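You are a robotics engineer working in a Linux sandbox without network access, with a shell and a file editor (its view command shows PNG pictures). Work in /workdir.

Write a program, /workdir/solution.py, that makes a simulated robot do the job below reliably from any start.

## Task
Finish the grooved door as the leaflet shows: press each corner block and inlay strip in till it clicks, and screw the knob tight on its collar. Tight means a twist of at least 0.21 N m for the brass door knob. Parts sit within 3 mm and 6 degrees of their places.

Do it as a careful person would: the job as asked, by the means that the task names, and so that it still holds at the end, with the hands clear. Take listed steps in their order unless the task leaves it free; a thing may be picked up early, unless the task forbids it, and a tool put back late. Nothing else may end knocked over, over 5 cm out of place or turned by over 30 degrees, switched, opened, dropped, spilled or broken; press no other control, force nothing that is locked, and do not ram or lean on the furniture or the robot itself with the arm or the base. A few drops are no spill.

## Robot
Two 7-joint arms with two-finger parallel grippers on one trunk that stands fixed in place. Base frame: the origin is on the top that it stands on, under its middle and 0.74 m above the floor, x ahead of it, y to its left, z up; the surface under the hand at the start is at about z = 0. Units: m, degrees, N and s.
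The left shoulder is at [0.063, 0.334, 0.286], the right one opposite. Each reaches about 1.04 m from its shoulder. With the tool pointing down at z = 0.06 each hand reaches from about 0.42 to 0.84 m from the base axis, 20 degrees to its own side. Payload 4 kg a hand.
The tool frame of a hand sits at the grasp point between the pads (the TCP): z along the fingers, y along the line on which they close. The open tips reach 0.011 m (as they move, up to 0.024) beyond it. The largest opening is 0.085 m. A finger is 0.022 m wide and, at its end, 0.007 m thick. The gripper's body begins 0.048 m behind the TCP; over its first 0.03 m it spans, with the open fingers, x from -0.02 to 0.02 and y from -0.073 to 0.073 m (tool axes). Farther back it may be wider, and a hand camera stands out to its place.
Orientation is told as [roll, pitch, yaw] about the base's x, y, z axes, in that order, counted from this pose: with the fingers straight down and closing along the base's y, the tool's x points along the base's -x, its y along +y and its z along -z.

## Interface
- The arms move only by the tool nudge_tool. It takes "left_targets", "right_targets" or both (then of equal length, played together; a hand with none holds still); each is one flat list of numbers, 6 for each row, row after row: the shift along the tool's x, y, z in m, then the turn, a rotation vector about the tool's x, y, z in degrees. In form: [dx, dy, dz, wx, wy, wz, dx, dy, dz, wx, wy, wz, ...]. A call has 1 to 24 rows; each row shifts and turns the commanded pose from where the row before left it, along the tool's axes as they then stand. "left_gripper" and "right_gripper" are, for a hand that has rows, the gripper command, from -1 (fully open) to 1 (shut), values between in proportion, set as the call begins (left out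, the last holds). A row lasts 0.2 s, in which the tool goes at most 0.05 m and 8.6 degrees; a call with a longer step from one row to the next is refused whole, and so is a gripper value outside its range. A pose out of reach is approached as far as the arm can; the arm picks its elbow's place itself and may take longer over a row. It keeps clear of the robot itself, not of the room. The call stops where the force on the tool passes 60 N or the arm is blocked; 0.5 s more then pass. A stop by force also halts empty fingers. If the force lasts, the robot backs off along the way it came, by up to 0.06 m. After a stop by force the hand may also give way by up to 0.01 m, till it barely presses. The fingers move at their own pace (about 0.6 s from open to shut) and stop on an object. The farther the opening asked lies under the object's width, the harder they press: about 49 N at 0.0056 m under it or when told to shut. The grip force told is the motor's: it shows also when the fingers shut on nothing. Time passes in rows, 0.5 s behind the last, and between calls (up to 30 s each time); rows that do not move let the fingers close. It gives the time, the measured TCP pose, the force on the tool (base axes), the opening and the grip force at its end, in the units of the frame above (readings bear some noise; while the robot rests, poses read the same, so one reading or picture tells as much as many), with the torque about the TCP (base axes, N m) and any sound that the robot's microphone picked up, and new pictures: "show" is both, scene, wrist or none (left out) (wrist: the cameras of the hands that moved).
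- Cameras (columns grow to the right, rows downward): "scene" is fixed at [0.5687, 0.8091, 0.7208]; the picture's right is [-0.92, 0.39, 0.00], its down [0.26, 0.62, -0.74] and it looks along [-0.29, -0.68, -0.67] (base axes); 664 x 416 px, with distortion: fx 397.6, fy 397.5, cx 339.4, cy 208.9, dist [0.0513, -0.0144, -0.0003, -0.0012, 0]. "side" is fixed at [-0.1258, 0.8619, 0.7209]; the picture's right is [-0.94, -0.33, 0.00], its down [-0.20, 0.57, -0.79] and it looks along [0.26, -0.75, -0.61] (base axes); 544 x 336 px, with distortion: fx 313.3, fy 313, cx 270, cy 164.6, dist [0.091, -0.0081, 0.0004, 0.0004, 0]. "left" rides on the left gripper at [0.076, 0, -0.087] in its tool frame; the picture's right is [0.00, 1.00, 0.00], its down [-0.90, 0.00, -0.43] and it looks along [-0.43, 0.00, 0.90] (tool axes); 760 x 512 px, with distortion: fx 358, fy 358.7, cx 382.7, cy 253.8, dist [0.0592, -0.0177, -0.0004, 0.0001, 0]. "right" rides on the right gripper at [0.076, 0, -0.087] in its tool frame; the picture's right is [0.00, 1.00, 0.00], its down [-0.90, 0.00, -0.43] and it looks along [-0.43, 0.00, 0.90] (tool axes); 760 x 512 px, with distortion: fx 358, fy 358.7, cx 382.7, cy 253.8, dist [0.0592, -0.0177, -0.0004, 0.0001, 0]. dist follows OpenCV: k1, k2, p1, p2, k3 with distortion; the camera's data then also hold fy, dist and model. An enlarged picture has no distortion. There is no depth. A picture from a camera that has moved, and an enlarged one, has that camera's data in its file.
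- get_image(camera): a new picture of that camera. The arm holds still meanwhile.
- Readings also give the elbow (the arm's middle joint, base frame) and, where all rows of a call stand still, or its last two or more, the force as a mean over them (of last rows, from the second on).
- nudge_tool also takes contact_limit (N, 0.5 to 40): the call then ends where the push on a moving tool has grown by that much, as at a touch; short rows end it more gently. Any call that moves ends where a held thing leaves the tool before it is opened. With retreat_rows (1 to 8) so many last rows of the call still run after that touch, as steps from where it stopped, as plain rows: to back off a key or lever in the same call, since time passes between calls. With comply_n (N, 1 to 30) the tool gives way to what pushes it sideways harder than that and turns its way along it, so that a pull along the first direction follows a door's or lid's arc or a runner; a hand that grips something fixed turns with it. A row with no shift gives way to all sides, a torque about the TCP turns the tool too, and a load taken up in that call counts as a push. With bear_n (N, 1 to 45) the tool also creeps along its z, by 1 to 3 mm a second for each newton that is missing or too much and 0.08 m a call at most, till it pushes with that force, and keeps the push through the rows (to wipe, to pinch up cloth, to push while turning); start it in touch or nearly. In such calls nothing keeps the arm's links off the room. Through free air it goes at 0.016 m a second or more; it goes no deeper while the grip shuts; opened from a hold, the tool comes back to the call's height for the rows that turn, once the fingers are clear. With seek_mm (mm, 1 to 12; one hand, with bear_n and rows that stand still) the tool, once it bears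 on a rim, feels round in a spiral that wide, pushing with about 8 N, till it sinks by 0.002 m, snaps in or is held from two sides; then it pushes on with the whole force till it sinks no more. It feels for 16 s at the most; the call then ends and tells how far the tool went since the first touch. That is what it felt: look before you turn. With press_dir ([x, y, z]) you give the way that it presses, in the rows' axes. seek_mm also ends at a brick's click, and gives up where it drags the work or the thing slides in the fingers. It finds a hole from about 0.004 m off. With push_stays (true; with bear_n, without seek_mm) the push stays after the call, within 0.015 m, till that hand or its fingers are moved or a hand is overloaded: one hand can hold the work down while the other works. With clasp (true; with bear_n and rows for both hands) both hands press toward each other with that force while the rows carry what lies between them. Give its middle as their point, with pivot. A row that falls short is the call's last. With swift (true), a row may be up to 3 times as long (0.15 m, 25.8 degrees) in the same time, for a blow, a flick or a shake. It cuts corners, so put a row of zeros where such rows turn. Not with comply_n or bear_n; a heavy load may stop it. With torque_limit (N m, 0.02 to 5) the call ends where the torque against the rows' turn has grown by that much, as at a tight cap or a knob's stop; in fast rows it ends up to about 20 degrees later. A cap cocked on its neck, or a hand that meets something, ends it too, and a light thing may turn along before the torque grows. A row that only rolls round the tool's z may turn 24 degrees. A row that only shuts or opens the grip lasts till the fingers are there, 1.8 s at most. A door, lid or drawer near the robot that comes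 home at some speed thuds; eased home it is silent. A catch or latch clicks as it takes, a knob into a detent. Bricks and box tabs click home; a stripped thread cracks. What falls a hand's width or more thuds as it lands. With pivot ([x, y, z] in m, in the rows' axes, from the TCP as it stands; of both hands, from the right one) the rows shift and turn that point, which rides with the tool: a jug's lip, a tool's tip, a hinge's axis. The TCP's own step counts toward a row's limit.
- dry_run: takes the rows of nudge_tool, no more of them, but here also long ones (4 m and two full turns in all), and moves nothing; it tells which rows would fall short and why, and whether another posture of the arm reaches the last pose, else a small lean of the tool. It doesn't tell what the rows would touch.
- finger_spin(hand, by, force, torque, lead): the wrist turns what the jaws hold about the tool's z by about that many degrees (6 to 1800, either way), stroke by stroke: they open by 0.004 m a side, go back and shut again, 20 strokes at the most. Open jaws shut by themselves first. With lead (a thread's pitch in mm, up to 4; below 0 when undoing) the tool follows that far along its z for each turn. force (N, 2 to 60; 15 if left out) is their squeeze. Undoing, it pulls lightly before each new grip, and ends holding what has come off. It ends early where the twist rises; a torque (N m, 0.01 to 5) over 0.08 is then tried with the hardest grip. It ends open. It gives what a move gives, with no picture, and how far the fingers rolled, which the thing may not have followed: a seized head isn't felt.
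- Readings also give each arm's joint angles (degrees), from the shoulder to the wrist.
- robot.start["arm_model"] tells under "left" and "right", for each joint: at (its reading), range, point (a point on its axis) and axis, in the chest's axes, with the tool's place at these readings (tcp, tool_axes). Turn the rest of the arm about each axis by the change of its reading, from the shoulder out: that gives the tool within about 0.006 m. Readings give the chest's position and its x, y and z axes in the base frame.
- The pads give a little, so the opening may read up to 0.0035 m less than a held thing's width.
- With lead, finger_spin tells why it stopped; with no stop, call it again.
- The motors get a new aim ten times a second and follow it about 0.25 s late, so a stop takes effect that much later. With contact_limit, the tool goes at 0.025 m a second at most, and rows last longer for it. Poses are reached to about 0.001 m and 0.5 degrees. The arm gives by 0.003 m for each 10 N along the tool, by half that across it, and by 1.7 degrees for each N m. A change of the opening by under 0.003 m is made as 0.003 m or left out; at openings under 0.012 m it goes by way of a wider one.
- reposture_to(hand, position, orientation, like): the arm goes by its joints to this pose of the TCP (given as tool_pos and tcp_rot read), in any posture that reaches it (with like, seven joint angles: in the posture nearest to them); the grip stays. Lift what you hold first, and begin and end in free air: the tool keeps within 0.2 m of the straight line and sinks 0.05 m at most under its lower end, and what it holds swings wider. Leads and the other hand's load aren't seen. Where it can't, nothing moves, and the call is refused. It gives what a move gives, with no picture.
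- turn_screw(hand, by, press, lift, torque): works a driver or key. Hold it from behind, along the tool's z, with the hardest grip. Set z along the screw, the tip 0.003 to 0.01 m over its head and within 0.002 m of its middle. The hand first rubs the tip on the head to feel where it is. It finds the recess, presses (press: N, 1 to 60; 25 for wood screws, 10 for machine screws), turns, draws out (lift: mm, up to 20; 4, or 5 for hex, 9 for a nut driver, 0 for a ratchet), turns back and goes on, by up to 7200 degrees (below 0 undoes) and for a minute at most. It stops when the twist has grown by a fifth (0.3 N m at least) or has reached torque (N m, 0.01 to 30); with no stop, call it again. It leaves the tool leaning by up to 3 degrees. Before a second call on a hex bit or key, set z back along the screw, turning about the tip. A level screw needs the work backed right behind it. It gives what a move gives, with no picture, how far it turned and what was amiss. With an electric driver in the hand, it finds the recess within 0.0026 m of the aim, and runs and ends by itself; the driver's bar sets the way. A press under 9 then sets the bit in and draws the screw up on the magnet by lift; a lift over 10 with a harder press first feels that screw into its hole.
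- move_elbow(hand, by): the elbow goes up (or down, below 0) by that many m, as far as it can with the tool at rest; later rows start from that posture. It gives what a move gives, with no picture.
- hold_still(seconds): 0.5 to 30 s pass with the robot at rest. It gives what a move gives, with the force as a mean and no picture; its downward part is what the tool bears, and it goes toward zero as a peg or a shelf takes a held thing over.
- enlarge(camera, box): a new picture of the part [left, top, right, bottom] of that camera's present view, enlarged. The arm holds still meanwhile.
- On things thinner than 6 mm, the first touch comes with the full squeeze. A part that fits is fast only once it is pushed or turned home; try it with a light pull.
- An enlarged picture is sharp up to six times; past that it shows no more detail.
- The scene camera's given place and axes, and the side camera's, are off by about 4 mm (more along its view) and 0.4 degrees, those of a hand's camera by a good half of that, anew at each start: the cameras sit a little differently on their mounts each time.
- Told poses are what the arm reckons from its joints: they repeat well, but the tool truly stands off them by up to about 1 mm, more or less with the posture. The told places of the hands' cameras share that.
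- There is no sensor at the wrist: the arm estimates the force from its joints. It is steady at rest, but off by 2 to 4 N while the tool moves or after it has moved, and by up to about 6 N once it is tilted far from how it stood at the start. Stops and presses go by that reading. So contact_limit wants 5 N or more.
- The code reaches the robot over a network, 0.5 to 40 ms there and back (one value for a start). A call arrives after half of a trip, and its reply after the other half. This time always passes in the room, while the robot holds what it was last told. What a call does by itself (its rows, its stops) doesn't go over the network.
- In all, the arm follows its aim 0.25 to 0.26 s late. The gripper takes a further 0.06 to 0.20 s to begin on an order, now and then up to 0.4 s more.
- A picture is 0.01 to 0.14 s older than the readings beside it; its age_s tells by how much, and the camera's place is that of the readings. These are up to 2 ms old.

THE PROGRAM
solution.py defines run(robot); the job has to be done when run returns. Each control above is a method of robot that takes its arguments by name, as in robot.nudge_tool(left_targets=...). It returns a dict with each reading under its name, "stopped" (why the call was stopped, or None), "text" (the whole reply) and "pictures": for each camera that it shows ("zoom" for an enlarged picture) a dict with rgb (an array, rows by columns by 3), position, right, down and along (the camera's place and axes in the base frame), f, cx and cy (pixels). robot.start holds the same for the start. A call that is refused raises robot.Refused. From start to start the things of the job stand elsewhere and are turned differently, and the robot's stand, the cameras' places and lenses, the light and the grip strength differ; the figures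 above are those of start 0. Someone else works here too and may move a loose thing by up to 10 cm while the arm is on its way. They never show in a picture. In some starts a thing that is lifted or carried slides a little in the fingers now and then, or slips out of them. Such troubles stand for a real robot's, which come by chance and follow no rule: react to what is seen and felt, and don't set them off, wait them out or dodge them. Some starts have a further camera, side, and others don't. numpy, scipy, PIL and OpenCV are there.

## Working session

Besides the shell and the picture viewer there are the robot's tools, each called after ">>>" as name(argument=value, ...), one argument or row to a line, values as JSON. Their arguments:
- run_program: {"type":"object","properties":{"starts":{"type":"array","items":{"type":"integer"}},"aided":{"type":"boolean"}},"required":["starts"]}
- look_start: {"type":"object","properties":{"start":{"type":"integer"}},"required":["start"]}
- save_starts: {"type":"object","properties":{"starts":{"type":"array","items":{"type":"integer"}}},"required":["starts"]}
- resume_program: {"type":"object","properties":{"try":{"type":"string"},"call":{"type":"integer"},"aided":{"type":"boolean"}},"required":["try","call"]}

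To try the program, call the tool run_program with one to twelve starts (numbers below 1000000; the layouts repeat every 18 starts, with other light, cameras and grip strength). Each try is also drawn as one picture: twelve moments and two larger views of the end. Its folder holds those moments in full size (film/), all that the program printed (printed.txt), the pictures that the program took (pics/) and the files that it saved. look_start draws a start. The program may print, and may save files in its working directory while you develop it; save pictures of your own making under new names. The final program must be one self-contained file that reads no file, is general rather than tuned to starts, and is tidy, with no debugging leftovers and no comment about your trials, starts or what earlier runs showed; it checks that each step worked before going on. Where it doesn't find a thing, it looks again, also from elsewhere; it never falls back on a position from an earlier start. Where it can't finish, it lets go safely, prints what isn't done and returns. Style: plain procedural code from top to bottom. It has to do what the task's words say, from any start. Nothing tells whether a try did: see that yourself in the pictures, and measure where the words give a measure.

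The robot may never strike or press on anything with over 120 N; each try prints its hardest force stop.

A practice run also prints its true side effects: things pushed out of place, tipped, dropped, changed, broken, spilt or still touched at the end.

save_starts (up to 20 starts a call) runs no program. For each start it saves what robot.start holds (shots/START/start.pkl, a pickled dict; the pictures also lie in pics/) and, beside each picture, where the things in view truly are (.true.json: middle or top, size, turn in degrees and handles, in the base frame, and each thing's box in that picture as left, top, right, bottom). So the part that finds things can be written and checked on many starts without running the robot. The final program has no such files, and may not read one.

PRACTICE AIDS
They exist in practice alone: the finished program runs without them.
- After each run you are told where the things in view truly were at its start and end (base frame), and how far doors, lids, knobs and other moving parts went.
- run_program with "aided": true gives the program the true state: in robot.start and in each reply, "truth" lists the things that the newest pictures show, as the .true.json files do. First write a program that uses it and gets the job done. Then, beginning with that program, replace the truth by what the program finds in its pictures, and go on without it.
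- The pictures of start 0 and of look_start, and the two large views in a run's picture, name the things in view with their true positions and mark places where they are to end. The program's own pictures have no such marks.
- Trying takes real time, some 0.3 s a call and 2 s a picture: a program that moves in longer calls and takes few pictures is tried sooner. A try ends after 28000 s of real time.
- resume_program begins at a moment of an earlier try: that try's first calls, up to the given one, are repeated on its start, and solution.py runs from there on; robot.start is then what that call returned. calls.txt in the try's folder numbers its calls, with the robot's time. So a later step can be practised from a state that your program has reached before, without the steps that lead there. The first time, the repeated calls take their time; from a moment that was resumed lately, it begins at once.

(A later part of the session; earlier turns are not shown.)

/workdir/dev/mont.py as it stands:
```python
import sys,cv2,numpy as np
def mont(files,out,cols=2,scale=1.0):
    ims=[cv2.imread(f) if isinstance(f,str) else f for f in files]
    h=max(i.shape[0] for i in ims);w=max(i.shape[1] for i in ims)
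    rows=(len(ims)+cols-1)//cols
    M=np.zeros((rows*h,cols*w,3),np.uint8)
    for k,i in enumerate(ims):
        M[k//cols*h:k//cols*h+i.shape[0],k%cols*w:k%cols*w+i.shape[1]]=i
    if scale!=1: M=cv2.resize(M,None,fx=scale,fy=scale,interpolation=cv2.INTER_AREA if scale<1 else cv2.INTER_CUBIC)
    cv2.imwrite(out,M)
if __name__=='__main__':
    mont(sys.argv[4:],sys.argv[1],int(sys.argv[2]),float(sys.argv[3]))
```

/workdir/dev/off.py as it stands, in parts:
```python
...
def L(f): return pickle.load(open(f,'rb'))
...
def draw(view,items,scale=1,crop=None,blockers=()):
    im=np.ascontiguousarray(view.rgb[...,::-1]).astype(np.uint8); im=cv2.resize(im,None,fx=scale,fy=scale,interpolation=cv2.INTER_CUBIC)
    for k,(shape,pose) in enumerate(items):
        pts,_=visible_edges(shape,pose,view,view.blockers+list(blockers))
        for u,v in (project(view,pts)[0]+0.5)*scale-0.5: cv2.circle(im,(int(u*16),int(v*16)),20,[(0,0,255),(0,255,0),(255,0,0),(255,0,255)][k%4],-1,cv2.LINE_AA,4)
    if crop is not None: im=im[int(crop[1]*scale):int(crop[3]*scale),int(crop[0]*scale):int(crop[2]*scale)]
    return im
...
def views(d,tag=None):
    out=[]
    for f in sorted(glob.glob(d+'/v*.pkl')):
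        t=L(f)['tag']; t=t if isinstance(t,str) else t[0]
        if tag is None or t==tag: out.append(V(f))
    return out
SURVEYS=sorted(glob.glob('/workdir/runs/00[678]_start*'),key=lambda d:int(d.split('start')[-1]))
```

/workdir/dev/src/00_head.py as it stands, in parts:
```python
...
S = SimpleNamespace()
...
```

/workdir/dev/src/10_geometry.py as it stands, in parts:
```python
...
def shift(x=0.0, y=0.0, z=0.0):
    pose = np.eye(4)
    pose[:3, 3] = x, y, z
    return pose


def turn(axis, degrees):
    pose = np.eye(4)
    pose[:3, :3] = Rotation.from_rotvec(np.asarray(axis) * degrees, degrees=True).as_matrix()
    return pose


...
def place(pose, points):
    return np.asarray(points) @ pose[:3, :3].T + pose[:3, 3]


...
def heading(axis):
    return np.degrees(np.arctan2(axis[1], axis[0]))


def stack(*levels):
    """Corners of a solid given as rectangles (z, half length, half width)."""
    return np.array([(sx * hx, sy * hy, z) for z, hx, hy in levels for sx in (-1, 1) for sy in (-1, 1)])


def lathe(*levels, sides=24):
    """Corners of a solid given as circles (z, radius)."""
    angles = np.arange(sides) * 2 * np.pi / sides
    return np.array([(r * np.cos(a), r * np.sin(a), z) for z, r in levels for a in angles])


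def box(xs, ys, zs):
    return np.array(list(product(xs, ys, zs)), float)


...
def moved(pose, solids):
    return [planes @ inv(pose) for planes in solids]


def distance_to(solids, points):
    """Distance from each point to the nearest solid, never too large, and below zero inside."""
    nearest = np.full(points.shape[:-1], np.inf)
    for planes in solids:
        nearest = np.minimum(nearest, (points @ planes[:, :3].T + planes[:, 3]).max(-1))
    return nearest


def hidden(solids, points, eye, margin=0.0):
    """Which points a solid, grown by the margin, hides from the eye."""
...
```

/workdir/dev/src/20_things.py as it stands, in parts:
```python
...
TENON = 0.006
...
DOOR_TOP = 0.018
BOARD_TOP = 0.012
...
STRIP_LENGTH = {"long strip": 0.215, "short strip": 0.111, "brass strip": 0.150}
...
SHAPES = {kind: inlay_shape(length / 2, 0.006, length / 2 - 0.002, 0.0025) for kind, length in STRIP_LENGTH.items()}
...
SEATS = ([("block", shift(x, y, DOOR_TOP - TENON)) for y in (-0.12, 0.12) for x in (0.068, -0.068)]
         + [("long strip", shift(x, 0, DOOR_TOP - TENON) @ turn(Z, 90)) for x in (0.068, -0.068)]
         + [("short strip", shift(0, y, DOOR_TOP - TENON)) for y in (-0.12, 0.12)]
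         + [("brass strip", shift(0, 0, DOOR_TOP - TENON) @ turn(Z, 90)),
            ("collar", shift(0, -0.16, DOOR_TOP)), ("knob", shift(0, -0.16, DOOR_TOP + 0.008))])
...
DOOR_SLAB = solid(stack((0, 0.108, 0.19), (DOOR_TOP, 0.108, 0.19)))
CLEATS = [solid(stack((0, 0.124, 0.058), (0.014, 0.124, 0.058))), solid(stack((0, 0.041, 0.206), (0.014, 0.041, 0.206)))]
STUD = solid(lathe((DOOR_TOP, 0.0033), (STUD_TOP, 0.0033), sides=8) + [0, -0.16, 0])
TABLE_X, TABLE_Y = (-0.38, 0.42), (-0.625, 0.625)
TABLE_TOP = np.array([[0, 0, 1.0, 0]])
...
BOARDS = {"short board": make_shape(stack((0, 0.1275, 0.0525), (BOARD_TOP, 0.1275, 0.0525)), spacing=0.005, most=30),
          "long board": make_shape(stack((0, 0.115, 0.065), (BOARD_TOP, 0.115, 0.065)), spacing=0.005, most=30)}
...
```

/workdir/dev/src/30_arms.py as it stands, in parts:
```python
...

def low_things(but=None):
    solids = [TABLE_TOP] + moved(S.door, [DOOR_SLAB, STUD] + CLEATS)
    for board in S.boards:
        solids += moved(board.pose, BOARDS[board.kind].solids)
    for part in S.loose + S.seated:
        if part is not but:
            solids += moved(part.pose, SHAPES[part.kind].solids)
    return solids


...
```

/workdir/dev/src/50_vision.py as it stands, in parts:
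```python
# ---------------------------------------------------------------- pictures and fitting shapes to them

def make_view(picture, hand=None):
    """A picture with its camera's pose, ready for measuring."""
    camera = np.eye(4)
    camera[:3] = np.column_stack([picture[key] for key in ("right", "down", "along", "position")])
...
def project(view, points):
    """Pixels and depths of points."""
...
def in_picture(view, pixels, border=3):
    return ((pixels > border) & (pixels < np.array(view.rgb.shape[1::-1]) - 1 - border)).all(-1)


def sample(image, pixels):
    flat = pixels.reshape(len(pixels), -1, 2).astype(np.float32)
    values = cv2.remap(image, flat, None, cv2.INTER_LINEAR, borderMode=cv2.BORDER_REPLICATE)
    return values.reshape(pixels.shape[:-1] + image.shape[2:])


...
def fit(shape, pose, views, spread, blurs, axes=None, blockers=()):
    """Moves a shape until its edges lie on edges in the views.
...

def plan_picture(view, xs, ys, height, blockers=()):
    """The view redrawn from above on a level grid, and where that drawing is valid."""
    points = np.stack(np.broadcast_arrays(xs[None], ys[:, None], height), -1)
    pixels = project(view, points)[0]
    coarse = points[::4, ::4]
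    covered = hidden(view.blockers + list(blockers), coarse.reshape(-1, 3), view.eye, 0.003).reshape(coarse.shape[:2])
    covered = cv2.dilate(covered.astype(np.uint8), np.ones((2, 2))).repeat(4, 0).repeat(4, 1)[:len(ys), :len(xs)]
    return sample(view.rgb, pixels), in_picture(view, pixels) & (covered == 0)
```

View /workdir/dev/m.png

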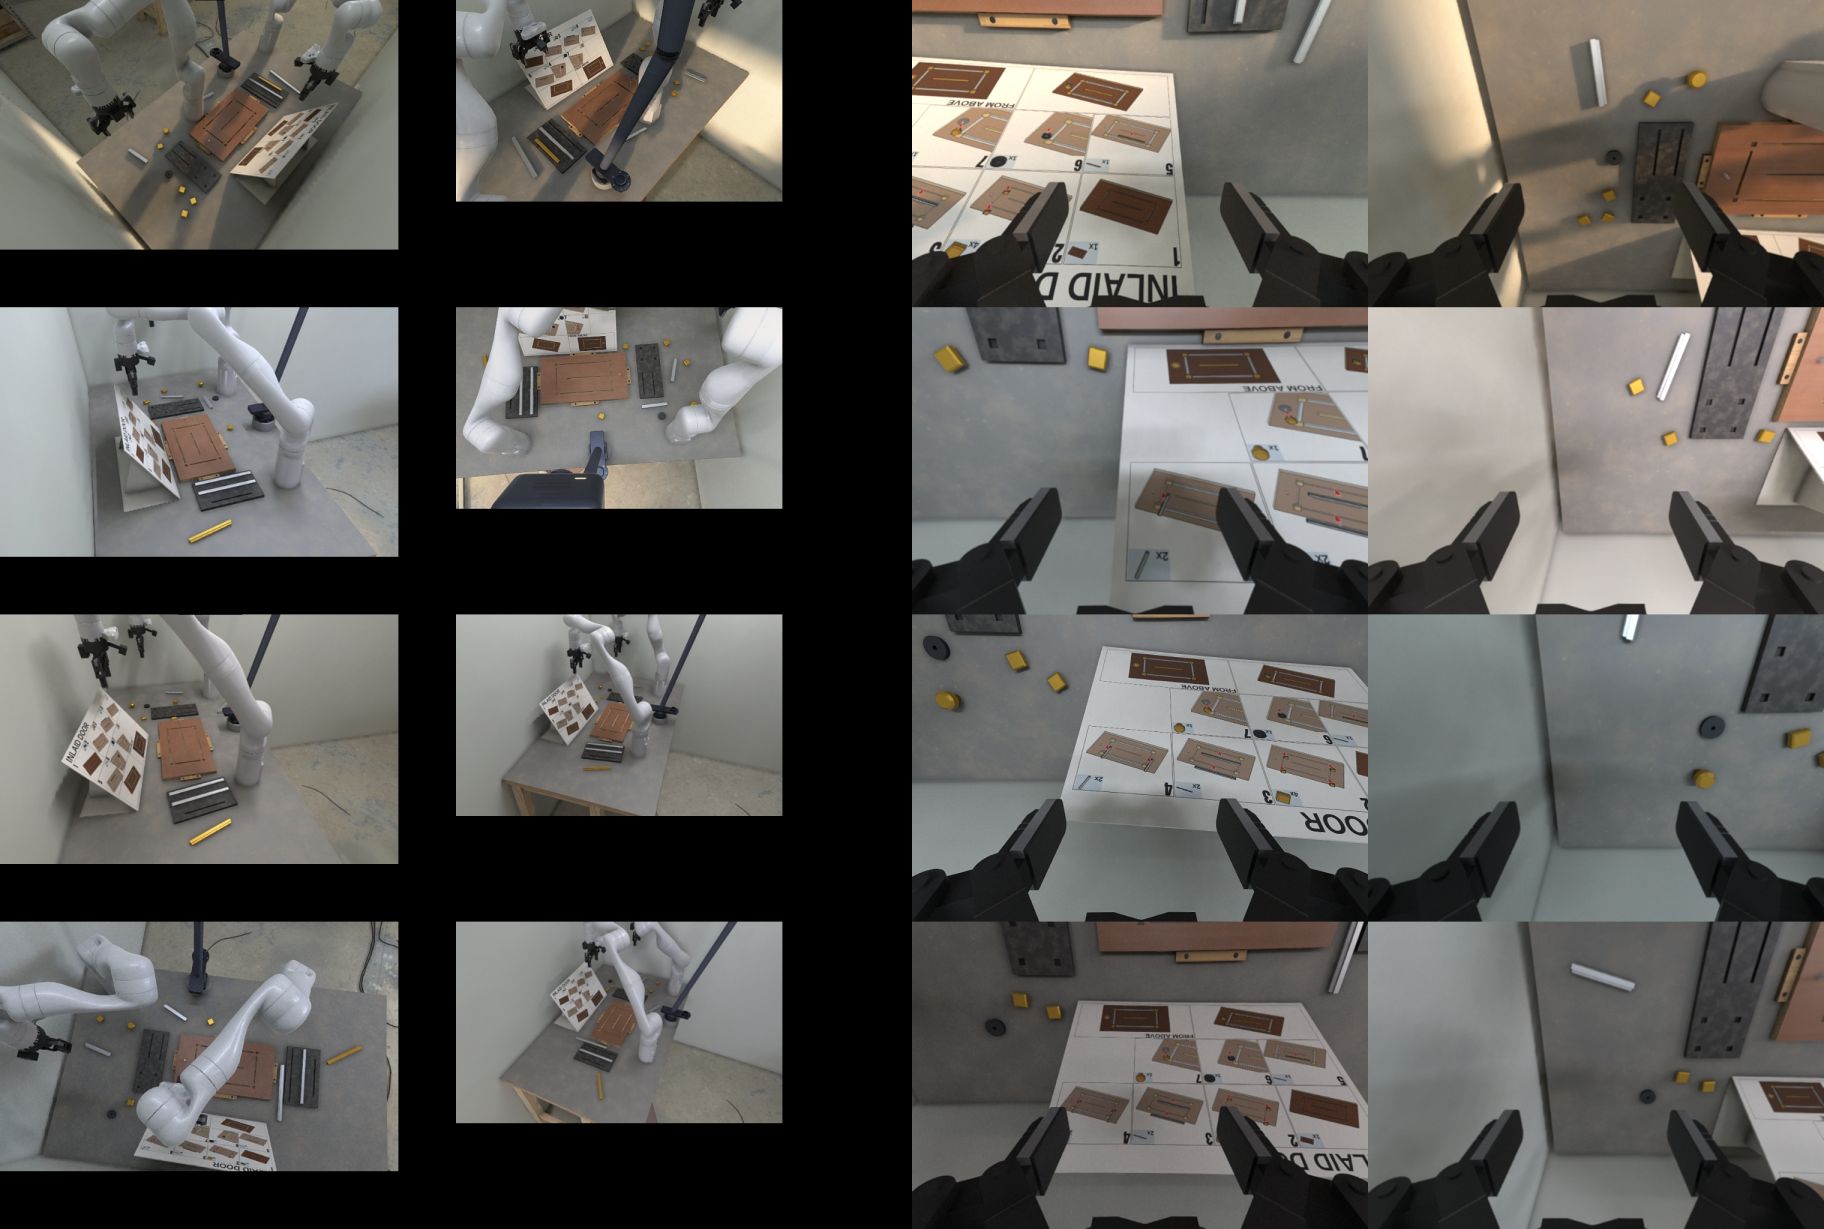

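```bash
cd /workdir; python3 - <<'E'
p='dev/src/50_vision.py'; s=open(p).read()
old=s[s.index('def plan_picture'):]
new='''def slope_map(views, area, height, colour):
    """Which way a colour grows across a level area, as the views show it together; views from above count most."""
    xs, ys = (np.arange(low, high, CELL) for low, high in area)
    points = np.stack(np.broadcast_arrays(xs[None], ys[:, None], height), -1)
    coarse = points[::4, ::4]
    slopes, weights = np.zeros((len(ys), len(xs), 2), np.float32), np.full((len(ys), len(xs), 1), 0.02, np.float32)
    for view in views:
        valid = in_picture(view, project(view, coarse)[0], 6)
        valid[valid] = ~hidden(view.blockers + S.leaflet, coarse[valid], view.eye, 0.002)
        if valid.any():
            steepness = (view.eye[2] - height) / norm(view.eye - coarse, axis=-1)
            weight = (cv2.erode(valid.astype(np.uint8), np.ones((2, 2))) * steepness ** 8).repeat(4, 0).repeat(4, 1)
            plan = cv2.GaussianBlur(sample(view.tone @ np.float32(colour), project(view, points)[0]), (0, 0), 0.9)
            slope = np.stack(np.gradient(plan)[::-1], -1)
            weight = weight[:len(ys), :len(xs), None]
            slopes += weight * slope / np.sqrt((slope ** 2).sum(-1, keepdims=True) + 0.03 ** 2)
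            weights += weight
    return slopes / weights


def match_outline(views, area, height, colour, size, yaws, count=1):
    """The places in an area where a rectangle (two sizes) or a disc (one) stands out by its colour, the best first."""
    if len(size) == 1:
        normals = lathe((0, 1))
        points = normals * size[0] / 2
    else:
        along = np.linspace(-0.42, 0.42, 16)
        normals = np.repeat([X, -X, Y, -Y], len(along), 0)
        points = (normals / 2 + normals[:, [1, 0, 2]] * np.tile(along, 4)[:, None]) * [*size, 0]
    reach = int(norm(points, axis=1).max() / CELL) + 2
    slopes = np.pad(slope_map(views, area, height, colour), [(reach, reach), (reach, reach), (0, 0)])
    best, best_yaw = -1.0, 0.0
    for yaw in yaws:
        template = np.zeros((2 * reach + 1, 2 * reach + 1, 2), np.float32)
        columns, rows, _ = (np.round(place(turn(Z, yaw), points) / CELL).astype(int) + reach).T
        np.add.at(template, (rows, columns), -place(turn(Z, yaw), normals)[:, :2] / len(points))
        response = cv2.matchTemplate(slopes, template, cv2.TM_CCORR)
        best, best_yaw = np.maximum(best, response), np.where(response > best, yaw, best_yaw)
    matches = []
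    for _ in range(count):
        row, column = np.unravel_index(best.argmax(), best.shape)
        pose = shift(area[0][0] + column * CELL, area[1][0] + row * CELL) @ turn(Z, best_yaw[row, column])
        matches.append(SimpleNamespace(pose=pose, response=float(best[row, column])))
        ends = place(pose, np.outer([-0.5, 0.5], X) * (size[0] - size[-1]))[:, :2] - [area[0][0], area[1][0]]
        cv2.line(best, *np.round(ends / CELL).astype(int).tolist(), -1.0, int(1.3 * size[-1] / CELL))
    return matches

'''
s=s.replace(old,new)
s=s.replace('''# ---------------------------------------------------------------- pictures and fitting shapes to them
''','''# ---------------------------------------------------------------- pictures and fitting shapes to them

CELL = 0.002

''')
open(p,'w').write(s)
E
cat >> dev/off.py <<'E'
KIND={'corner block':'block','long inlay strip':'long strip','short inlay strip':'short strip','brass inlay strip':'brass strip','knob collar':'collar','brass door knob':'knob','leaflet':'leaflet','grooved laminate door':'door','short strip board':'short board','long strip board':'long board'}
def all_truth(d):
    T={}
    for f in sorted(glob.glob(d+'/v*.pkl')):
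        for t in L(f)['truth']: T[(t['name'],tuple(np.round(t['centre'][:2],2)))]=dict(t,kind=KIND[t['name']])
    out=[]
    for t in T.values():
        if not any(o['kind']==t['kind'] and norm(np.subtract(o['centre'],t['centre']))<0.005 for o in out): out.append(t)
    return out
cv2.setNumThreads(1)
E
cat > dev/t.py <<'E'
exec(open('/workdir/dev/off.py').read())
BRASS,SILVER,DARK=(0.9,0.5,-1.0),(-0.3,0,1.2),(-1.2,0,0.2)
LOOKS={'block':(0.012,BRASS,(0.025,0.025),range(0,90,15),4),'knob':(0.024,BRASS,(0.031,),[0],1),'collar':(0.006,DARK,(0.035,),[0],1),
'long strip':(0.013,SILVER,(0.215,0.015),np.arange(0,180,2.5),2),'short strip':(0.012,SILVER,(0.111,0.015),range(0,180,4),2),'brass strip':(0.012,BRASS,(0.15,0.015),range(0,180,3),1),
'long board':(0.01,DARK,(0.23,0.13),range(-12,13,2),1),'short board':(0.01,DARK,(0.255,0.105),range(-12,13,2),1)}
for d in SURVEYS:
    vs=views(d,'survey'); T=all_truth(d); t0=time.time()
    area=(S.door[0,3]+np.array(TABLE_X)+[0.01,-0.01],S.door[1,3]+np.array(TABLE_Y)+[0.01,-0.01])
    s=d[-7:]
    for kind,(h,col,size,yaws,n) in LOOKS.items():
        ms=match_outline(vs,area,h,col,size,yaws,n+3); s+=' | '+kind[:7]+' '
        for m in ms:
            e=min([norm(m.pose[:2,3]-t['centre'][:2]) for t in T if t['kind']==kind]+[1])
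            s+=('*' if e<0.012 else '')+'%d '%(m.response*100)
    print(s,round(time.time()-t0,1),flush=True)
E
export OMP_NUM_THREADS=1; time python3 dev/t.py
```

```text
start18 | block *95 *93 *91 *90 83 61 61  | knob *96 89 82 74  | collar *89 61 53 51  | long st *83 *81 58 53 47  | short s *88 *87 67 65 63  | brass s *92 57 55 55  | long bo *62 48 42 39  | short b *54 51 45 37  8.5
start19 | block *94 *93 *93 *92 76 57 52  | knob *97 89 84 79  | collar *91 63 57 56  | long st *85 *85 54 48 47  | short s *91 *87 68 68 67  | brass s *92 63 62 58  | long bo *70 48 47 44  | short b 69 *66 52 50  7.3
start20 | block *94 *94 *93 *92 83 50 49  | knob *96 83 78 78  | collar *80 65 62 53  | long st *75 *73 49 47 46  | short s *87 *87 64 61 57  | brass s *93 58 55 54  | long bo *67 48 45 39  | short b *81 65 49 43  7.1
start21 | block *95 *94 *93 *90 82 51 50  | knob *96 88 88 86  | collar *78 65 65 60  | long st *82 *82 48 47 46  | short s *92 *82 66 65 65  | brass s *88 58 57 57  | long bo 77 51 42 41  | short b 71 52 47 38  7.2
start22 | block *93 *93 *93 *92 78 52 52  | knob *97 83 78 77  | collar *73 62 56 54  | long st *87 *82 54 49 48  | short s *88 *81 70 68 67  | brass s *92 63 60 59  | long bo 77 59 46 45  | short b *61 53 53 35  7.7
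start23 | block *95 *94 *91 *89 85 53 52  | knob *96 89 87 86  | collar *95 66 66 65  | long st *85 *76 49 47 46  | short s *88 *85 69 65 65  | brass s *90 62 60 58  | long bo *70 47 46 46  | short b *68 63 53 39  7.0
start24 | block *94 *94 *93 *92 82 67 58  | knob *95 86 84 79  | collar *92 58 57 54  | long st *87 *76 55 51 49  | short s *89 *80 68 68 67  | brass s *88 64 55 55  | long bo *82 52 50 45  | short b *69 65 55 40  7.0
start25 | block *95 *94 *94 *93 86 60 57  | knob *97 83 78 71  | collar *74 60 60 57  | long st *80 *80 51 45 45  | short s *87 *86 70 68 65  | brass s *90 64 62 57  | long bo *77 49 44 42  | short b 63 *51 50 48  7.7
start26 | block *94 *93 *93 *92 65 53 51  | knob *95 86 75 74  | collar *76 63 56 55  | long st *80 *78 58 55 50  | short s *86 *85 62 61 59  | brass s *85 59 58 58  | long bo *70 51 47 41  | short b *79 60 49 40  7.8
start27 | block *95 *95 *94 *92 76 54 51  | knob *97 88 87 85  | collar *90 61 60 60  | long st *84 *79 61 48 47  | short s *83 *81 68 65 64  | brass s *92 58 58 55  | long bo 71 49 39 39  | short b *75 55 50 45  7.2
start28 | block *95 *93 *92 *84 82 53 53  | knob *97 87 83 74  | collar *83 62 61 61  | long st *87 *87 51 51 50  | short s *90 *84 69 67 66  | brass s *92 60 59 59  | long bo *69 51 50 42  | short b *78 68 50 49  7.2
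start29 | block *94 *94 *94 *90 85 54 52  | knob *96 78 78 75  | collar *95 61 61 58  | long st *87 *82 57 47 46  | short s *89 *87 68 66 63  | brass s *92 59 58 58  | long bo *67 48 46 36  | short b *72 66 37 37  7.6
start30 | block *95 *94 *92 *90 64 55 53  | knob *95 83 78 77  | collar *85 66 60 55  | long st *91 60 57 57 53  | short s *85 *85 70 70 58  | brass s *89 64 58 55  | long bo 60 53 51 50  | short b 49 46 35 34  7.1
start31 | block *94 *94 *93 *91 86 53 51  | knob *97 87 80 76  | collar *91 58 56 51  | long st *86 *76 53 49 49  | short s *89 *87 68 66 66  | brass s *86 57 57 55  | long bo *68 49 47 46  | short b *71 67 49 41  7.2
start32 | block *94 *93 *92 *91 84 58 54  | knob *96 82 80 75  | collar *88 64 62 55  | long st *84 *78 51 43 41  | short s *86 *79 69 68 60  | brass s *93 60 58 58  | long bo 71 49 42 41  | short b *67 51 44 42  7.0
start33 | block *95 *94 *94 *92 84 53 51  | knob *96 89 79 77  | collar *94 60 60 55  | long st *85 *67 53 49 47  | short s *89 *89 68 64 57  | brass s *91 59 56 55  | long bo *65 51 51 43  | short b *63 53 42 38  7.7
start34 | block *87 64 54 52 52 51 50  | knob 81 48 47 45  | collar *80 62 56 56  | long st *82 *81 50 50 50  | short s 67 67 65 61 58  | brass s *92 63 63 58  | long bo *77 46 41 39  | short b 72 47 45 39  6.2
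start35 | block *94 *93 *92 *89 86 54 51  | knob *96 89 87 75  | collar *88 61 60 56  | long st *88 *84 55 49 45  | short s *84 *84 71 67 66  | brass s *92 60 59 57  | long bo *69 52 50 44  | short b *58 53 46 34  6.4
real	2m14.295s
user	2m12.935s
sys	0m1.252s
```

```bash
cd /workdir
cat > dev/t2.py <<'E'
exec(open('/workdir/dev/off.py').read())
ims=[]
for d in [s for s in SURVEYS if s[-2:] in('30','25')]:
    vs=views(d,'survey')
    area=(S.door[0,3]+np.array(TABLE_X)+[0.01,-0.01],S.door[1,3]+np.array(TABLE_Y)+[0.01,-0.01])
    for col in ((-0.3,0,1.2),(-1.2,0,0.2)):
        g=slope_map(vs,area,0.012,col); im=np.dstack([g*127+128,np.full(g.shape[:2],128)]).astype(np.uint8)
        ims.append(np.ascontiguousarray(im.transpose(1,0,2)[::-1,::-1]))
mont(ims,'/workdir/dev/m.png',2,1.3)
E
OMP_NUM_THREADS=1 python3 dev/t2.py
```

```text
(no output)
```

View /workdir/dev/m.png

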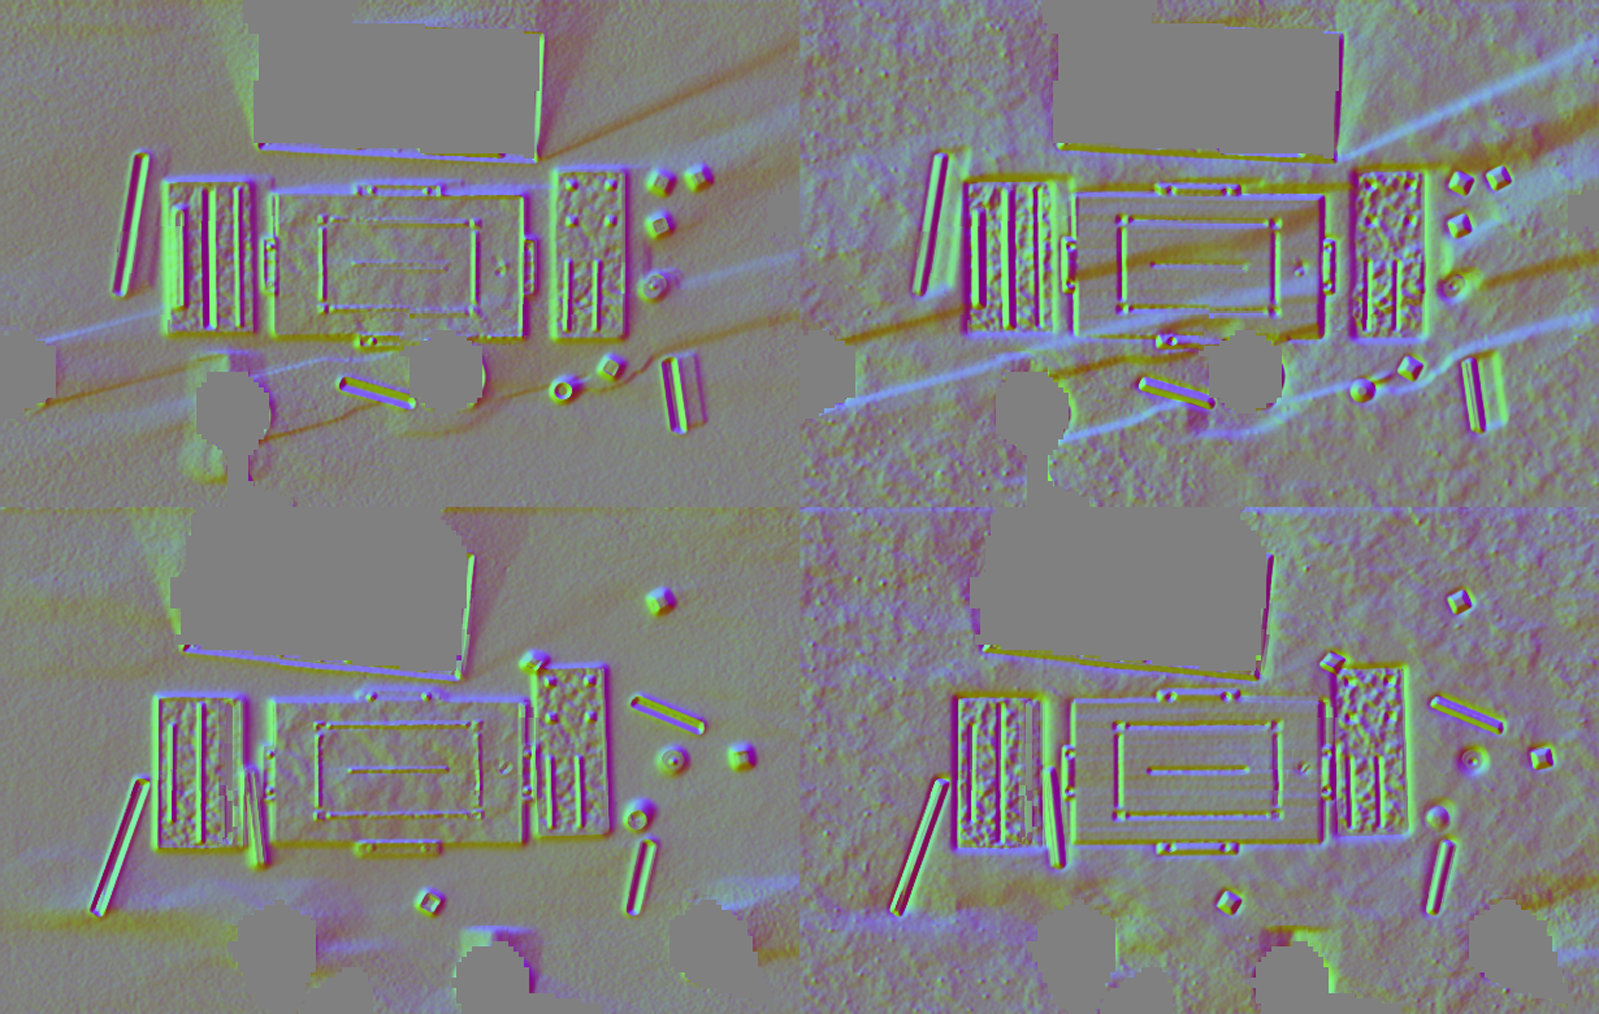

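```bash
cd /workdir; python3 - <<'E'
p='dev/src/50_vision.py'; s=open(p).read()
old=s[s.index('def match_outline'):]
new='''def match_outline(views, area, height, colour, size, yaws, count=1):
    """The places in an area where a rectangle (two sizes) or a disc (one) stands out by its colour, the best first."""
    if len(size) == 1:
        sides = [(normal, [normal * size[0] / 2]) for normal in lathe((0, 1), sides=16)]
    else:
        sides = [(sign * normal, (sign * normal / 2 + np.outer(np.linspace(-0.4, 0.4, samples), along)) * [*size, 0])
                 for sign in (-1, 1) for normal, along, samples in
                 ((X, Y, 3 + int(size[1] / 0.015)), (Y, X, 3 + int(size[0] / 0.015)))]
    slopes = slope_map(views, area, height, colour)
    rows, columns = slopes.shape[:2]
    reach = int(norm(size) / 2 / CELL) + 2
    slope_x, slope_y = (np.pad(slopes[..., k], reach) for k in (0, 1))
    best, best_yaw = np.full((rows, columns), -1, np.float32), np.zeros((rows, columns))
    for yaw in yaws:
        response, turned = np.zeros_like(best), turn(Z, yaw)
        for normal, points in sides:
            inwards = -place(turned, normal) / len(points) / len(sides)
            rise = cv2.addWeighted(slope_x, inwards[0], slope_y, inwards[1], 0)
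            for column, row, _ in np.round(place(turned, points) / CELL).astype(int) + reach:
                response += rise[row:row + rows, column:column + columns]
        best_yaw[response > best] = yaw
        best = np.maximum(best, response)
    matches = []
    for _ in range(count):
        row, column = np.unravel_index(best.argmax(), best.shape)
        pose = shift(area[0][0] + column * CELL, area[1][0] + row * CELL) @ turn(Z, best_yaw[row, column])
        matches.append(SimpleNamespace(pose=pose, height=height, response=float(best[row, column])))
        ends = place(pose, np.outer([-0.5, 0.5], X) * (size[0] - size[-1]))[:, :2] - [area[0][0], area[1][0]]
        cv2.line(best, *np.round(ends / CELL).astype(int).tolist(), -1.0, int(1.3 * size[-1] / CELL))
    return matches


'''
s=s.replace(old,new)
open(p,'w').write(s)
E
cat > dev/src/52_finding.py <<'E'
# ---------------------------------------------------------------- finding things in pictures

# Mixes of the red, green and blue tones that make a material stand out.
BRASS, SILVER, STEEL, DARK, WHITE, LAMINATE = ((0.9, 0.5, -1), (-0.3, 0, 1.2), (-1.2, 0, 0.2), (-0.3, -0.4, -0.3),
                                               (0, 0, 1), (1.5, -1.5, 0))

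# How each kind of part looks from above: the height of its outline on the table, its colour, size and turns.
OUTLINES = {"block": (0.012, BRASS, (0.025, 0.025), np.arange(0, 90, 10)),
            "knob": (0.022, BRASS, (0.031,), [0]),
            "collar": (0.006, STEEL, (0.035,), [0]),
            "long strip": (0.011, SILVER, (0.215, 0.014), np.arange(0, 180, 2.5)),
            "short strip": (0.011, SILVER, (0.111, 0.014), np.arange(0, 180, 4)),
            "brass strip": (0.011, BRASS, (0.150, 0.014), np.arange(0, 180, 3))}


def tipped(degrees, directions):
    return [turn(Z, direction) @ turn(X, degrees) for direction in directions]


# The ways in which a part can lie: first the usual ones, then the rare ones.
QUARTERS = np.arange(0, 360, 90)
STRIP_RESTS = ([turn(X, roll) for roll in (0, 90, -90, 180)], [turn(X, roll) for roll in (30, -30, 60, -60, 135, -135)])
RESTS = {"block": ([np.eye(4), turn(X, 180)] + tipped(37, QUARTERS),
                   tipped(90, QUARTERS) + tipped(65, QUARTERS) + tipped(135, QUARTERS) + tipped(37, QUARTERS + 45)
                   + [turn(Z, -45) @ pose @ turn(Z, 45) for pose in tipped(30, QUARTERS)]),
         "knob": ([np.eye(4), turn(X, 180)], tipped(90, range(0, 360, 30)) + tipped(60, range(0, 360, 45))),
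         "collar": ([np.eye(4)], tipped(25, range(0, 360, 60))),
         **{kind: STRIP_RESTS for kind in STRIP_LENGTH}}


def middle_of(part):
    return place(part.pose, SHAPES[part.kind].middle)


def ground_under(point):
    """The height of the table, a board or the door at a place."""
    low = np.array([[point[0], point[1], 0.001]])
    if distance_to(moved(S.door, [DOOR_SLAB]), low)[0] < 0:
        return DOOR_TOP
    return BOARD_TOP if distance_to(board_solids(), low)[0] < 0 else 0.0


def resting_guesses(kind, match, rests, eye):
    """Poses in which a part would lie on the ground, or stand in a slot, and show where the match is."""
    shape, seen = SHAPES[kind], match.pose[:3, 3] + match.height * Z
    ground = ground_under(seen)
    guesses = []
    for rest in rests:
        axes = match.pose @ shift(*-match.pose[:3, :3].T @ match.pose[:3, 3]) @ rest
        heights = place(axes, shape.corners)[:, 2]
        sunk = ground > 0 and kind not in ("knob", "collar") and rest[2, 2] > 0.99
        for foot in (ground - TENON, ground) if sunk else (ground,):
            outline = foot + 0.75 * np.ptp(heights)
            spot = seen + (eye - seen) * (outline - seen[2]) / (eye[2] - seen[2])
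            guesses.append(shift(*(spot - place(axes, shape.middle))[:2], foot - heights.min()) @ axes)
    return guesses


def recognise(kind, match, views, thorough):
    """Fits a part to the views round a match, trying the ways in which it can lie."""
    seen = match.pose[:3, 3] + match.height * Z
    views = [view for view in views if in_picture(view, project(view, seen)[0], 10)
             and not hidden(view.blockers + S.leaflet, seen[None], view.eye)[0]]
    views = sorted(views, key=lambda view: norm(view.eye - seen) / view.focal[0] / (view.eye[2] / norm(view.eye - seen)))[:2]
    if not views:
        return None
    shape, turn_spread = SHAPES[kind], 2.5 if kind in STRIP_LENGTH else 10
    blockers = moved(S.door, [DOOR_SLAB]) + board_solids() + S.leaflet
    best = None
    for rests, freedom in zip(RESTS[kind], (0.1, 1.0)):
        spread = [0.004, 0.004, 0.003 * freedom] + [12 * freedom] * 2 + [turn_spread]
        for guess in resting_guesses(kind, match, rests, views[0].eye):
            result = fit(shape, guess, views, spread, [0.0015, 0.0008, 0.0004, 0.0002][:3 + thorough], match.pose, blockers)
            if best is None or result.score > best.score * (1 + 0.1 * freedom):
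                best = result
        if best.share > (0.7 if thorough else 0.5):
            break
    best.kind = kind
    return best


def overlap(part, other):
    along = np.outer(np.linspace(-0.45, 0.45, 19), X) * STRIP_LENGTH.get(part.kind, 0) + SHAPES[part.kind].middle
    return distance_to(moved(other.pose, SHAPES[other.kind].solids), place(part.pose, along)).min() < 0.002


def still_needed(kind):
    return sum(each == kind for each, _ in SEATS) - sum(part.kind == kind for part in S.seated)


def find_parts(views, area):
    """The loose parts that the views show in an area."""
    candidates = []
    for kind, (height, colour, size, yaws) in OUTLINES.items():
        matches = []
        for lift in (0, 0.012) if still_needed(kind) else ():
            matches += match_outline(views, area, height + lift, colour, size, yaws, 2 + sum(each == kind for each, _ in SEATS))
        spots = []
        for match in sorted(matches, key=lambda match: -match.response):
            if match.response > 0.55 and all(norm(match.pose[:2, 3] - spot) > 0.015 for spot in spots):
                spots.append(match.pose[:2, 3])
                part = recognise(kind, match, views, False)
                if part:
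                    part.match, part.merit = match, part.share + match.response
                    candidates.append(part)
    S.candidates = candidates
    parts = []
    for part in sorted(candidates, key=lambda part: -part.merit):
        if part.merit > 1.1 and sum(other.kind == part.kind for other in parts) < still_needed(part.kind) \
                and not any(overlap(part, other) or overlap(other, part) for other in parts + S.seated):
            parts.append(part)
    return parts


def table_area():
    corners = place(S.door, box(TABLE_X, TABLE_Y, [0]))
    return np.column_stack([corners.min(0) + 0.01, corners.max(0) - 0.01])[:2]


def find_boards(views):
    """The two boards, one beyond each end of the door."""
    xs, (low, high) = table_area()
    found = {}
    for (kind, shape), (end, ys) in product(BOARDS.items(), enumerate([(low, S.door[1, 3] - 0.2), (S.door[1, 3] + 0.2, high)])):
        match, = match_outline(views, (xs, ys), BOARD_TOP, DARK, np.ptp(shape.corners, axis=0)[:2],
                               heading(S.door[:3, 0]) + np.arange(-16, 17, 2))
        board = fit(shape, match.pose, views, [0.004, 0.004, 0, 0, 0, 1.5], [0.002, 0.001, 0.0005])
        board.kind, board.merit = kind, board.share + match.response
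        found[kind, end] = board
    pairs = [[found[kind, end] for kind, end in zip(BOARDS, ends)] for ends in ((0, 1), (1, 0))]
    return [board for board in max(pairs, key=lambda pair: pair[0].merit + pair[1].merit) if board.merit > 0.7]


E
python3 - <<'E'
p='/workdir/dev/src/30_arms.py'; s=open(p).read()
s=s.replace('''def low_things(but=None):
    solids = [TABLE_TOP] + moved(S.door, [DOOR_SLAB, STUD] + CLEATS)
    for board in S.boards:
        solids += moved(board.pose, BOARDS[board.kind].solids)
''','''def board_solids():
    return [planes for board in S.boards for planes in moved(board.pose, BOARDS[board.kind].solids)]


def low_things(but=None):
    solids = [TABLE_TOP] + moved(S.door, [DOOR_SLAB, STUD] + CLEATS) + board_solids()
''')
open(p,'w').write(s)
E
cat > dev/t.py <<'E'
exec(open('/workdir/dev/off.py').read())
for d in SURVEYS[int(sys.argv[1])::2]:
    vs=views(d,'survey'); T=all_truth(d); t0=time.time(); s=d[-7:]
    S.boards=find_boards(vs); t1=time.time()
    for b in S.boards:
        e=min([norm(b.pose[:2,3]-t['centre'][:2]) for t in T if t['kind']==b.kind]+[.099]); s+=' %s %.2f e%.0f'%(b.kind[:5],b.merit,e*1e3)
    P=find_parts(vs,table_area())
    for kind in OUTLINES:
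        s+=' | '+kind[:3]+' '
        for c in S.candidates:
            if c.kind!=kind: continue
            e=min([norm(middle_of(c)-t['centre']) for t in T if t['kind']==kind]+[1])
            ok=any(c is p for p in P)
            if ok or e<0.01 or c.merit>1.0: s+=('*' if e<0.012 else '')+('A' if ok else '')+'%d/%d%s '%(c.match.response*100,c.share*100,'(%.0f)'%(e*1e3) if 0.003<e<0.012 else '')
    print(s,round(t1-t0,1),round(time.time()-t1,1),flush=True)
E
export OMP_NUM_THREADS=1; (python3 dev/t.py 0 > /tmp/a.txt 2>&1 &  python3 dev/t.py 1 > /tmp/b.txt 2>&1; wait); sort /tmp/a.txt /tmp/b.txt
```

```text
start18 short 0.93 e2 long  1.20 e1 | blo *A91/51 *A89/47 *A88/44 86/34 *A85/42(11) 59/48  | kno *A96/75 88/22 85/21  | col *A90/73  | lon *A85/54 *A69/50(9)  | sho *A86/59 *A85/51(3) 66/51 65/46 59/43  | bra *A90/54  0.9 14.1
start19 short 1.22 e2 long  1.39 e1 | blo *A92/48(4) *A90/44 *A89/52 *A88/43 86/29  | kno *A97/49 93/27 85/29 80/28  | col *A92/73  | lon *A86/51(5) *A86/53  | sho *A92/53(4) *A83/52(4) 68/40 67/48  | bra *A91/56 62/49 60/42  0.8 12.9
start20 short 1.36 e3 long  1.36 e1 | blo *A93/59 *A92/52 *A91/53 *A91/52 85/34  | kno *A96/55 89/30 86/30  | col *A80/73  | lon *A88/50(8) *A83/51(6)  | sho *A88/56 *A84/50(5) 68/41 67/41  | bra *A91/55(4) 61/42 60/42 57/45  0.5 9.3
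start21 short 0.97 e16 long  1.09 e21 | blo *A92/51(4) *A92/51(5) *A91/52(6) *A90/55 85/33  | kno *A96/78 93/34 93/32  | col *A81/83 67/40 64/36  | lon *A84/67(8) *A75/50  | sho *A90/56(9) *A76/53 66/39 65/37 63/42  | bra *A86/55(6)  0.7 12.6
start22 short 0.94 e15 long  1.19 e9 | blo *A92/52 *A92/55 *A90/51(4) *A89/58 86/34  | kno *A96/57 86/31 85/31 66/34  | col *A80/50(4)  | lon *A83/54(3) *A81/53(7)  | sho *A88/53(4) *A73/50 68/50 67/44 66/45 66/39  | bra *A91/51 61/49 57/44  0.7 10.5
start23 short 1.35 e1 long  1.37 e0 | blo *A93/49(3) *A93/56 *A89/60 *A87/66 85/33  | kno *A97/71 91/29 90/35 85/31  | col *A95/83  | lon *A84/53 *A82/53  | sho *A89/60 *A82/43(5) 67/47 66/53 63/44  | bra *A88/51 62/49 59/50  0.6 9.6
start24 short 1.25 e1 long  1.44 e2 | blo *A93/56 *A92/45 *A91/52 *A91/64 84/27 67/38  | kno *A96/58 88/31 86/31  | col *A92/82 64/37  | lon *A85/54 *A81/54  | sho *A89/50(4) *A84/53 68/44 67/50 67/44 64/42  | bra *A87/61 64/46 61/41 56/51  0.5 9.0
start25 short 0.94 e6 long  1.22 e1 | blo *A94/51 *A93/44 *A93/48 *A90/41 86/36  | kno *A97/52(4) 87/25 85/25  | col *A75/50  | lon *A83/45 *A81/50  | sho *A87/57 *A84/54 67/37 67/48 66/45  | bra *A89/49(4) 64/43 62/44  0.7 12.8
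start26 short 1.34 e0 long  1.13 e2 | blo *A93/48 *A92/48 *A91/50 *A88/58 80/38  | kno *A95/94 90/23 82/28 71/34  | col *A75/75 67/36  | lon *A80/46(3) *A78/42(9)  | sho *A87/52 *A85/54(4) 66/46 62/46  | bra *A82/43 58/45  0.7 14.1
start27 short 1.45 e1 long  1.12 e16 | blo *A93/47 *A92/56 *A91/47 *A89/49 85/32  | kno *A97/64 88/34 88/26 79/25  | col *A91/78  | lon *A81/53 *A79/50(6)  | sho *A79/57 *A78/44 67/45 66/44 64/42 61/43  | bra *A90/53  0.6 12.9
start28 short 1.44 e1 long  1.28 e0 | blo *A90/52 *A88/56 *A88/51 86/33 *A83/53  | kno *A97/69 91/33 84/37  | col *A87/66  | lon *A87/60(3) *A83/55(6)  | sho *A88/60 *A81/66 68/47 67/49 65/45 64/43  | bra *A92/59 60/51 59/49 58/46  0.6 9.3
start29 short 1.34 e1 long  1.41 e1 | blo *A93/49(5) *A93/47 *A89/48(4) *A86/48 85/26  | kno *A96/60 84/33 82/29  | col *A95/61  | lon *A89/50(5) *A86/49(6)  | sho *A86/49 *A84/50 70/56 69/50 68/42 65/50  | bra *A92/51 61/47 59/41  0.8 14.1
start30 long  0.94 e20 | blo *A93/51 *A91/55 *A91/51 *A90/53 80/34  | kno *A95/72 87/26 82/30  | col *A86/57  | lon *A91/51 *A73/57(7)  | sho *A85/59(4) *A80/43(4) 70/50 69/49 60/51  | bra *A87/40(9) 66/54  0.7 11.3
start31 short 1.34 e2 long  1.48 e1 | blo *A93/55 *A90/50 *A89/49 *A89/43(7) 86/35  | kno *A97/58 89/29 86/32  | col *A91/78  | lon *A86/54 *A85/58  | sho *A85/52 *A85/43(3) 70/50 67/46 66/51  | bra *A89/53 57/48 57/49  0.7 10.8
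start32 short 1.17 e1 long  1.07 e17 | blo *A93/61 *A91/54 *A91/49(6) *A90/46(4) 85/32  | kno *A96/70 85/26 83/23  | col *A90/60  | lon *A87/48(10) *A83/50(11)  | sho *A83/45(6) *A76/50 69/38 68/47 68/36 66/43  | bra *A90/50(6) 61/39 56/48  0.6 10.5
start33 short 1.24 e1 long  1.30 e2 | blo *A93/51 *A90/50(4) *A90/48 *A87/50 86/34  | kno *A96/59 90/31 87/30  | col *A94/64  | lon *A87/70 *A82/58  | sho *A89/50 *A86/53 69/46 67/63 64/50 60/50  | bra *A90/58 62/45 57/46 55/46  0.7 10.1
start34 short 0.77 e11 long  1.55 e1 | blo *A82/72 61/45  | kno 81/25  | col *A79/53  | lon *A83/52(6) *A79/51(6)  | sho 67/43 66/43 65/44 65/42  | bra *A89/68 62/47 61/44 61/43 59/46  0.5 7.8
start35 short 1.04 e1 long  1.43 e1 | blo *A92/45(6) *A90/44 *A89/46 *A88/59 85/42  | kno *A96/55 92/30 89/42  | col *A88/69  | lon *A89/62 *A78/52  | sho *A85/50 *A84/54(7) 70/48 66/45 64/43 63/45  | bra *A90/52(4) 58/53 58/44  0.5 9.8
```

```bash
cd /workdir; cat > dev/t2.py <<'E'
exec(open('/workdir/dev/off.py').read())
ims=[]
for d in [s for s in SURVEYS if s[-2:] in('21','22','27','30')]:
    vs=views(d,'survey'); T=all_truth(d); B=find_boards(vs)
    for t in T:
        if 'board' in t['kind']:
            print(d[-2:],t['kind'],t['centre'],t['size'],t['yaw'],[(b.pose[:2,3],round(heading(b.pose[:3,0]),1),round(b.share,2)) for b in B if b.kind==t['kind']])
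            c=np.array(t['centre']); v=min([v for v in vs if in_picture(v,project(v,c)[0],60)],key=lambda v:norm(v.eye-c)); p=project(v,c)[0]
            im=draw(v,[(BOARDS[b.kind],b.pose) for b in B],1.5); im=cv2.getRectSubPix(im,(460,460),tuple(p*1.5)); ims.append(im)
mont(ims,'/workdir/dev/m.png',4,1)
E
OMP_NUM_THREADS=1 python3 dev/t2.py
```

```text
21 short board [0.298, -0.292, 0.006] [0.105, 0.255, 0.012] -90.0 [(array([ 0.2977, -0.308 ]), np.float64(0.5), np.float64(0.25))]
21 long board [0.263, 0.299, 0.006] [0.13, 0.23, 0.012] -89.0 [(array([0.2644, 0.2781]), np.float64(0.9), np.float64(0.32))]
22 short board [0.348, -0.243, 0.006] [0.105, 0.255, 0.012] -90.0 [(array([ 0.3473, -0.2579]), np.float64(-0.6), np.float64(0.3))]
22 long board [0.33, 0.355, 0.006] [0.13, 0.23, 0.012] -90.0 [(array([0.3286, 0.3457]), np.float64(-0.4), np.float64(0.41))]
27 short board [0.348, -0.142, 0.006] [0.105, 0.255, 0.012] -90.0 [(array([ 0.3473, -0.1414]), np.float64(-0.2), np.float64(0.68))]
27 long board [0.36, 0.444, 0.006] [0.13, 0.23, 0.012] -89.0 [(array([0.3598, 0.4279]), np.float64(0.9), np.float64(0.44))]
30 short board [0.363, -0.114, 0.006] [0.105, 0.255, 0.012] -88.0 []
30 long board [0.33, 0.455, 0.006] [0.13, 0.23, 0.012] -90.0 [(array([0.3298, 0.4347]), np.float64(0.1), np.float64(0.33))]
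```

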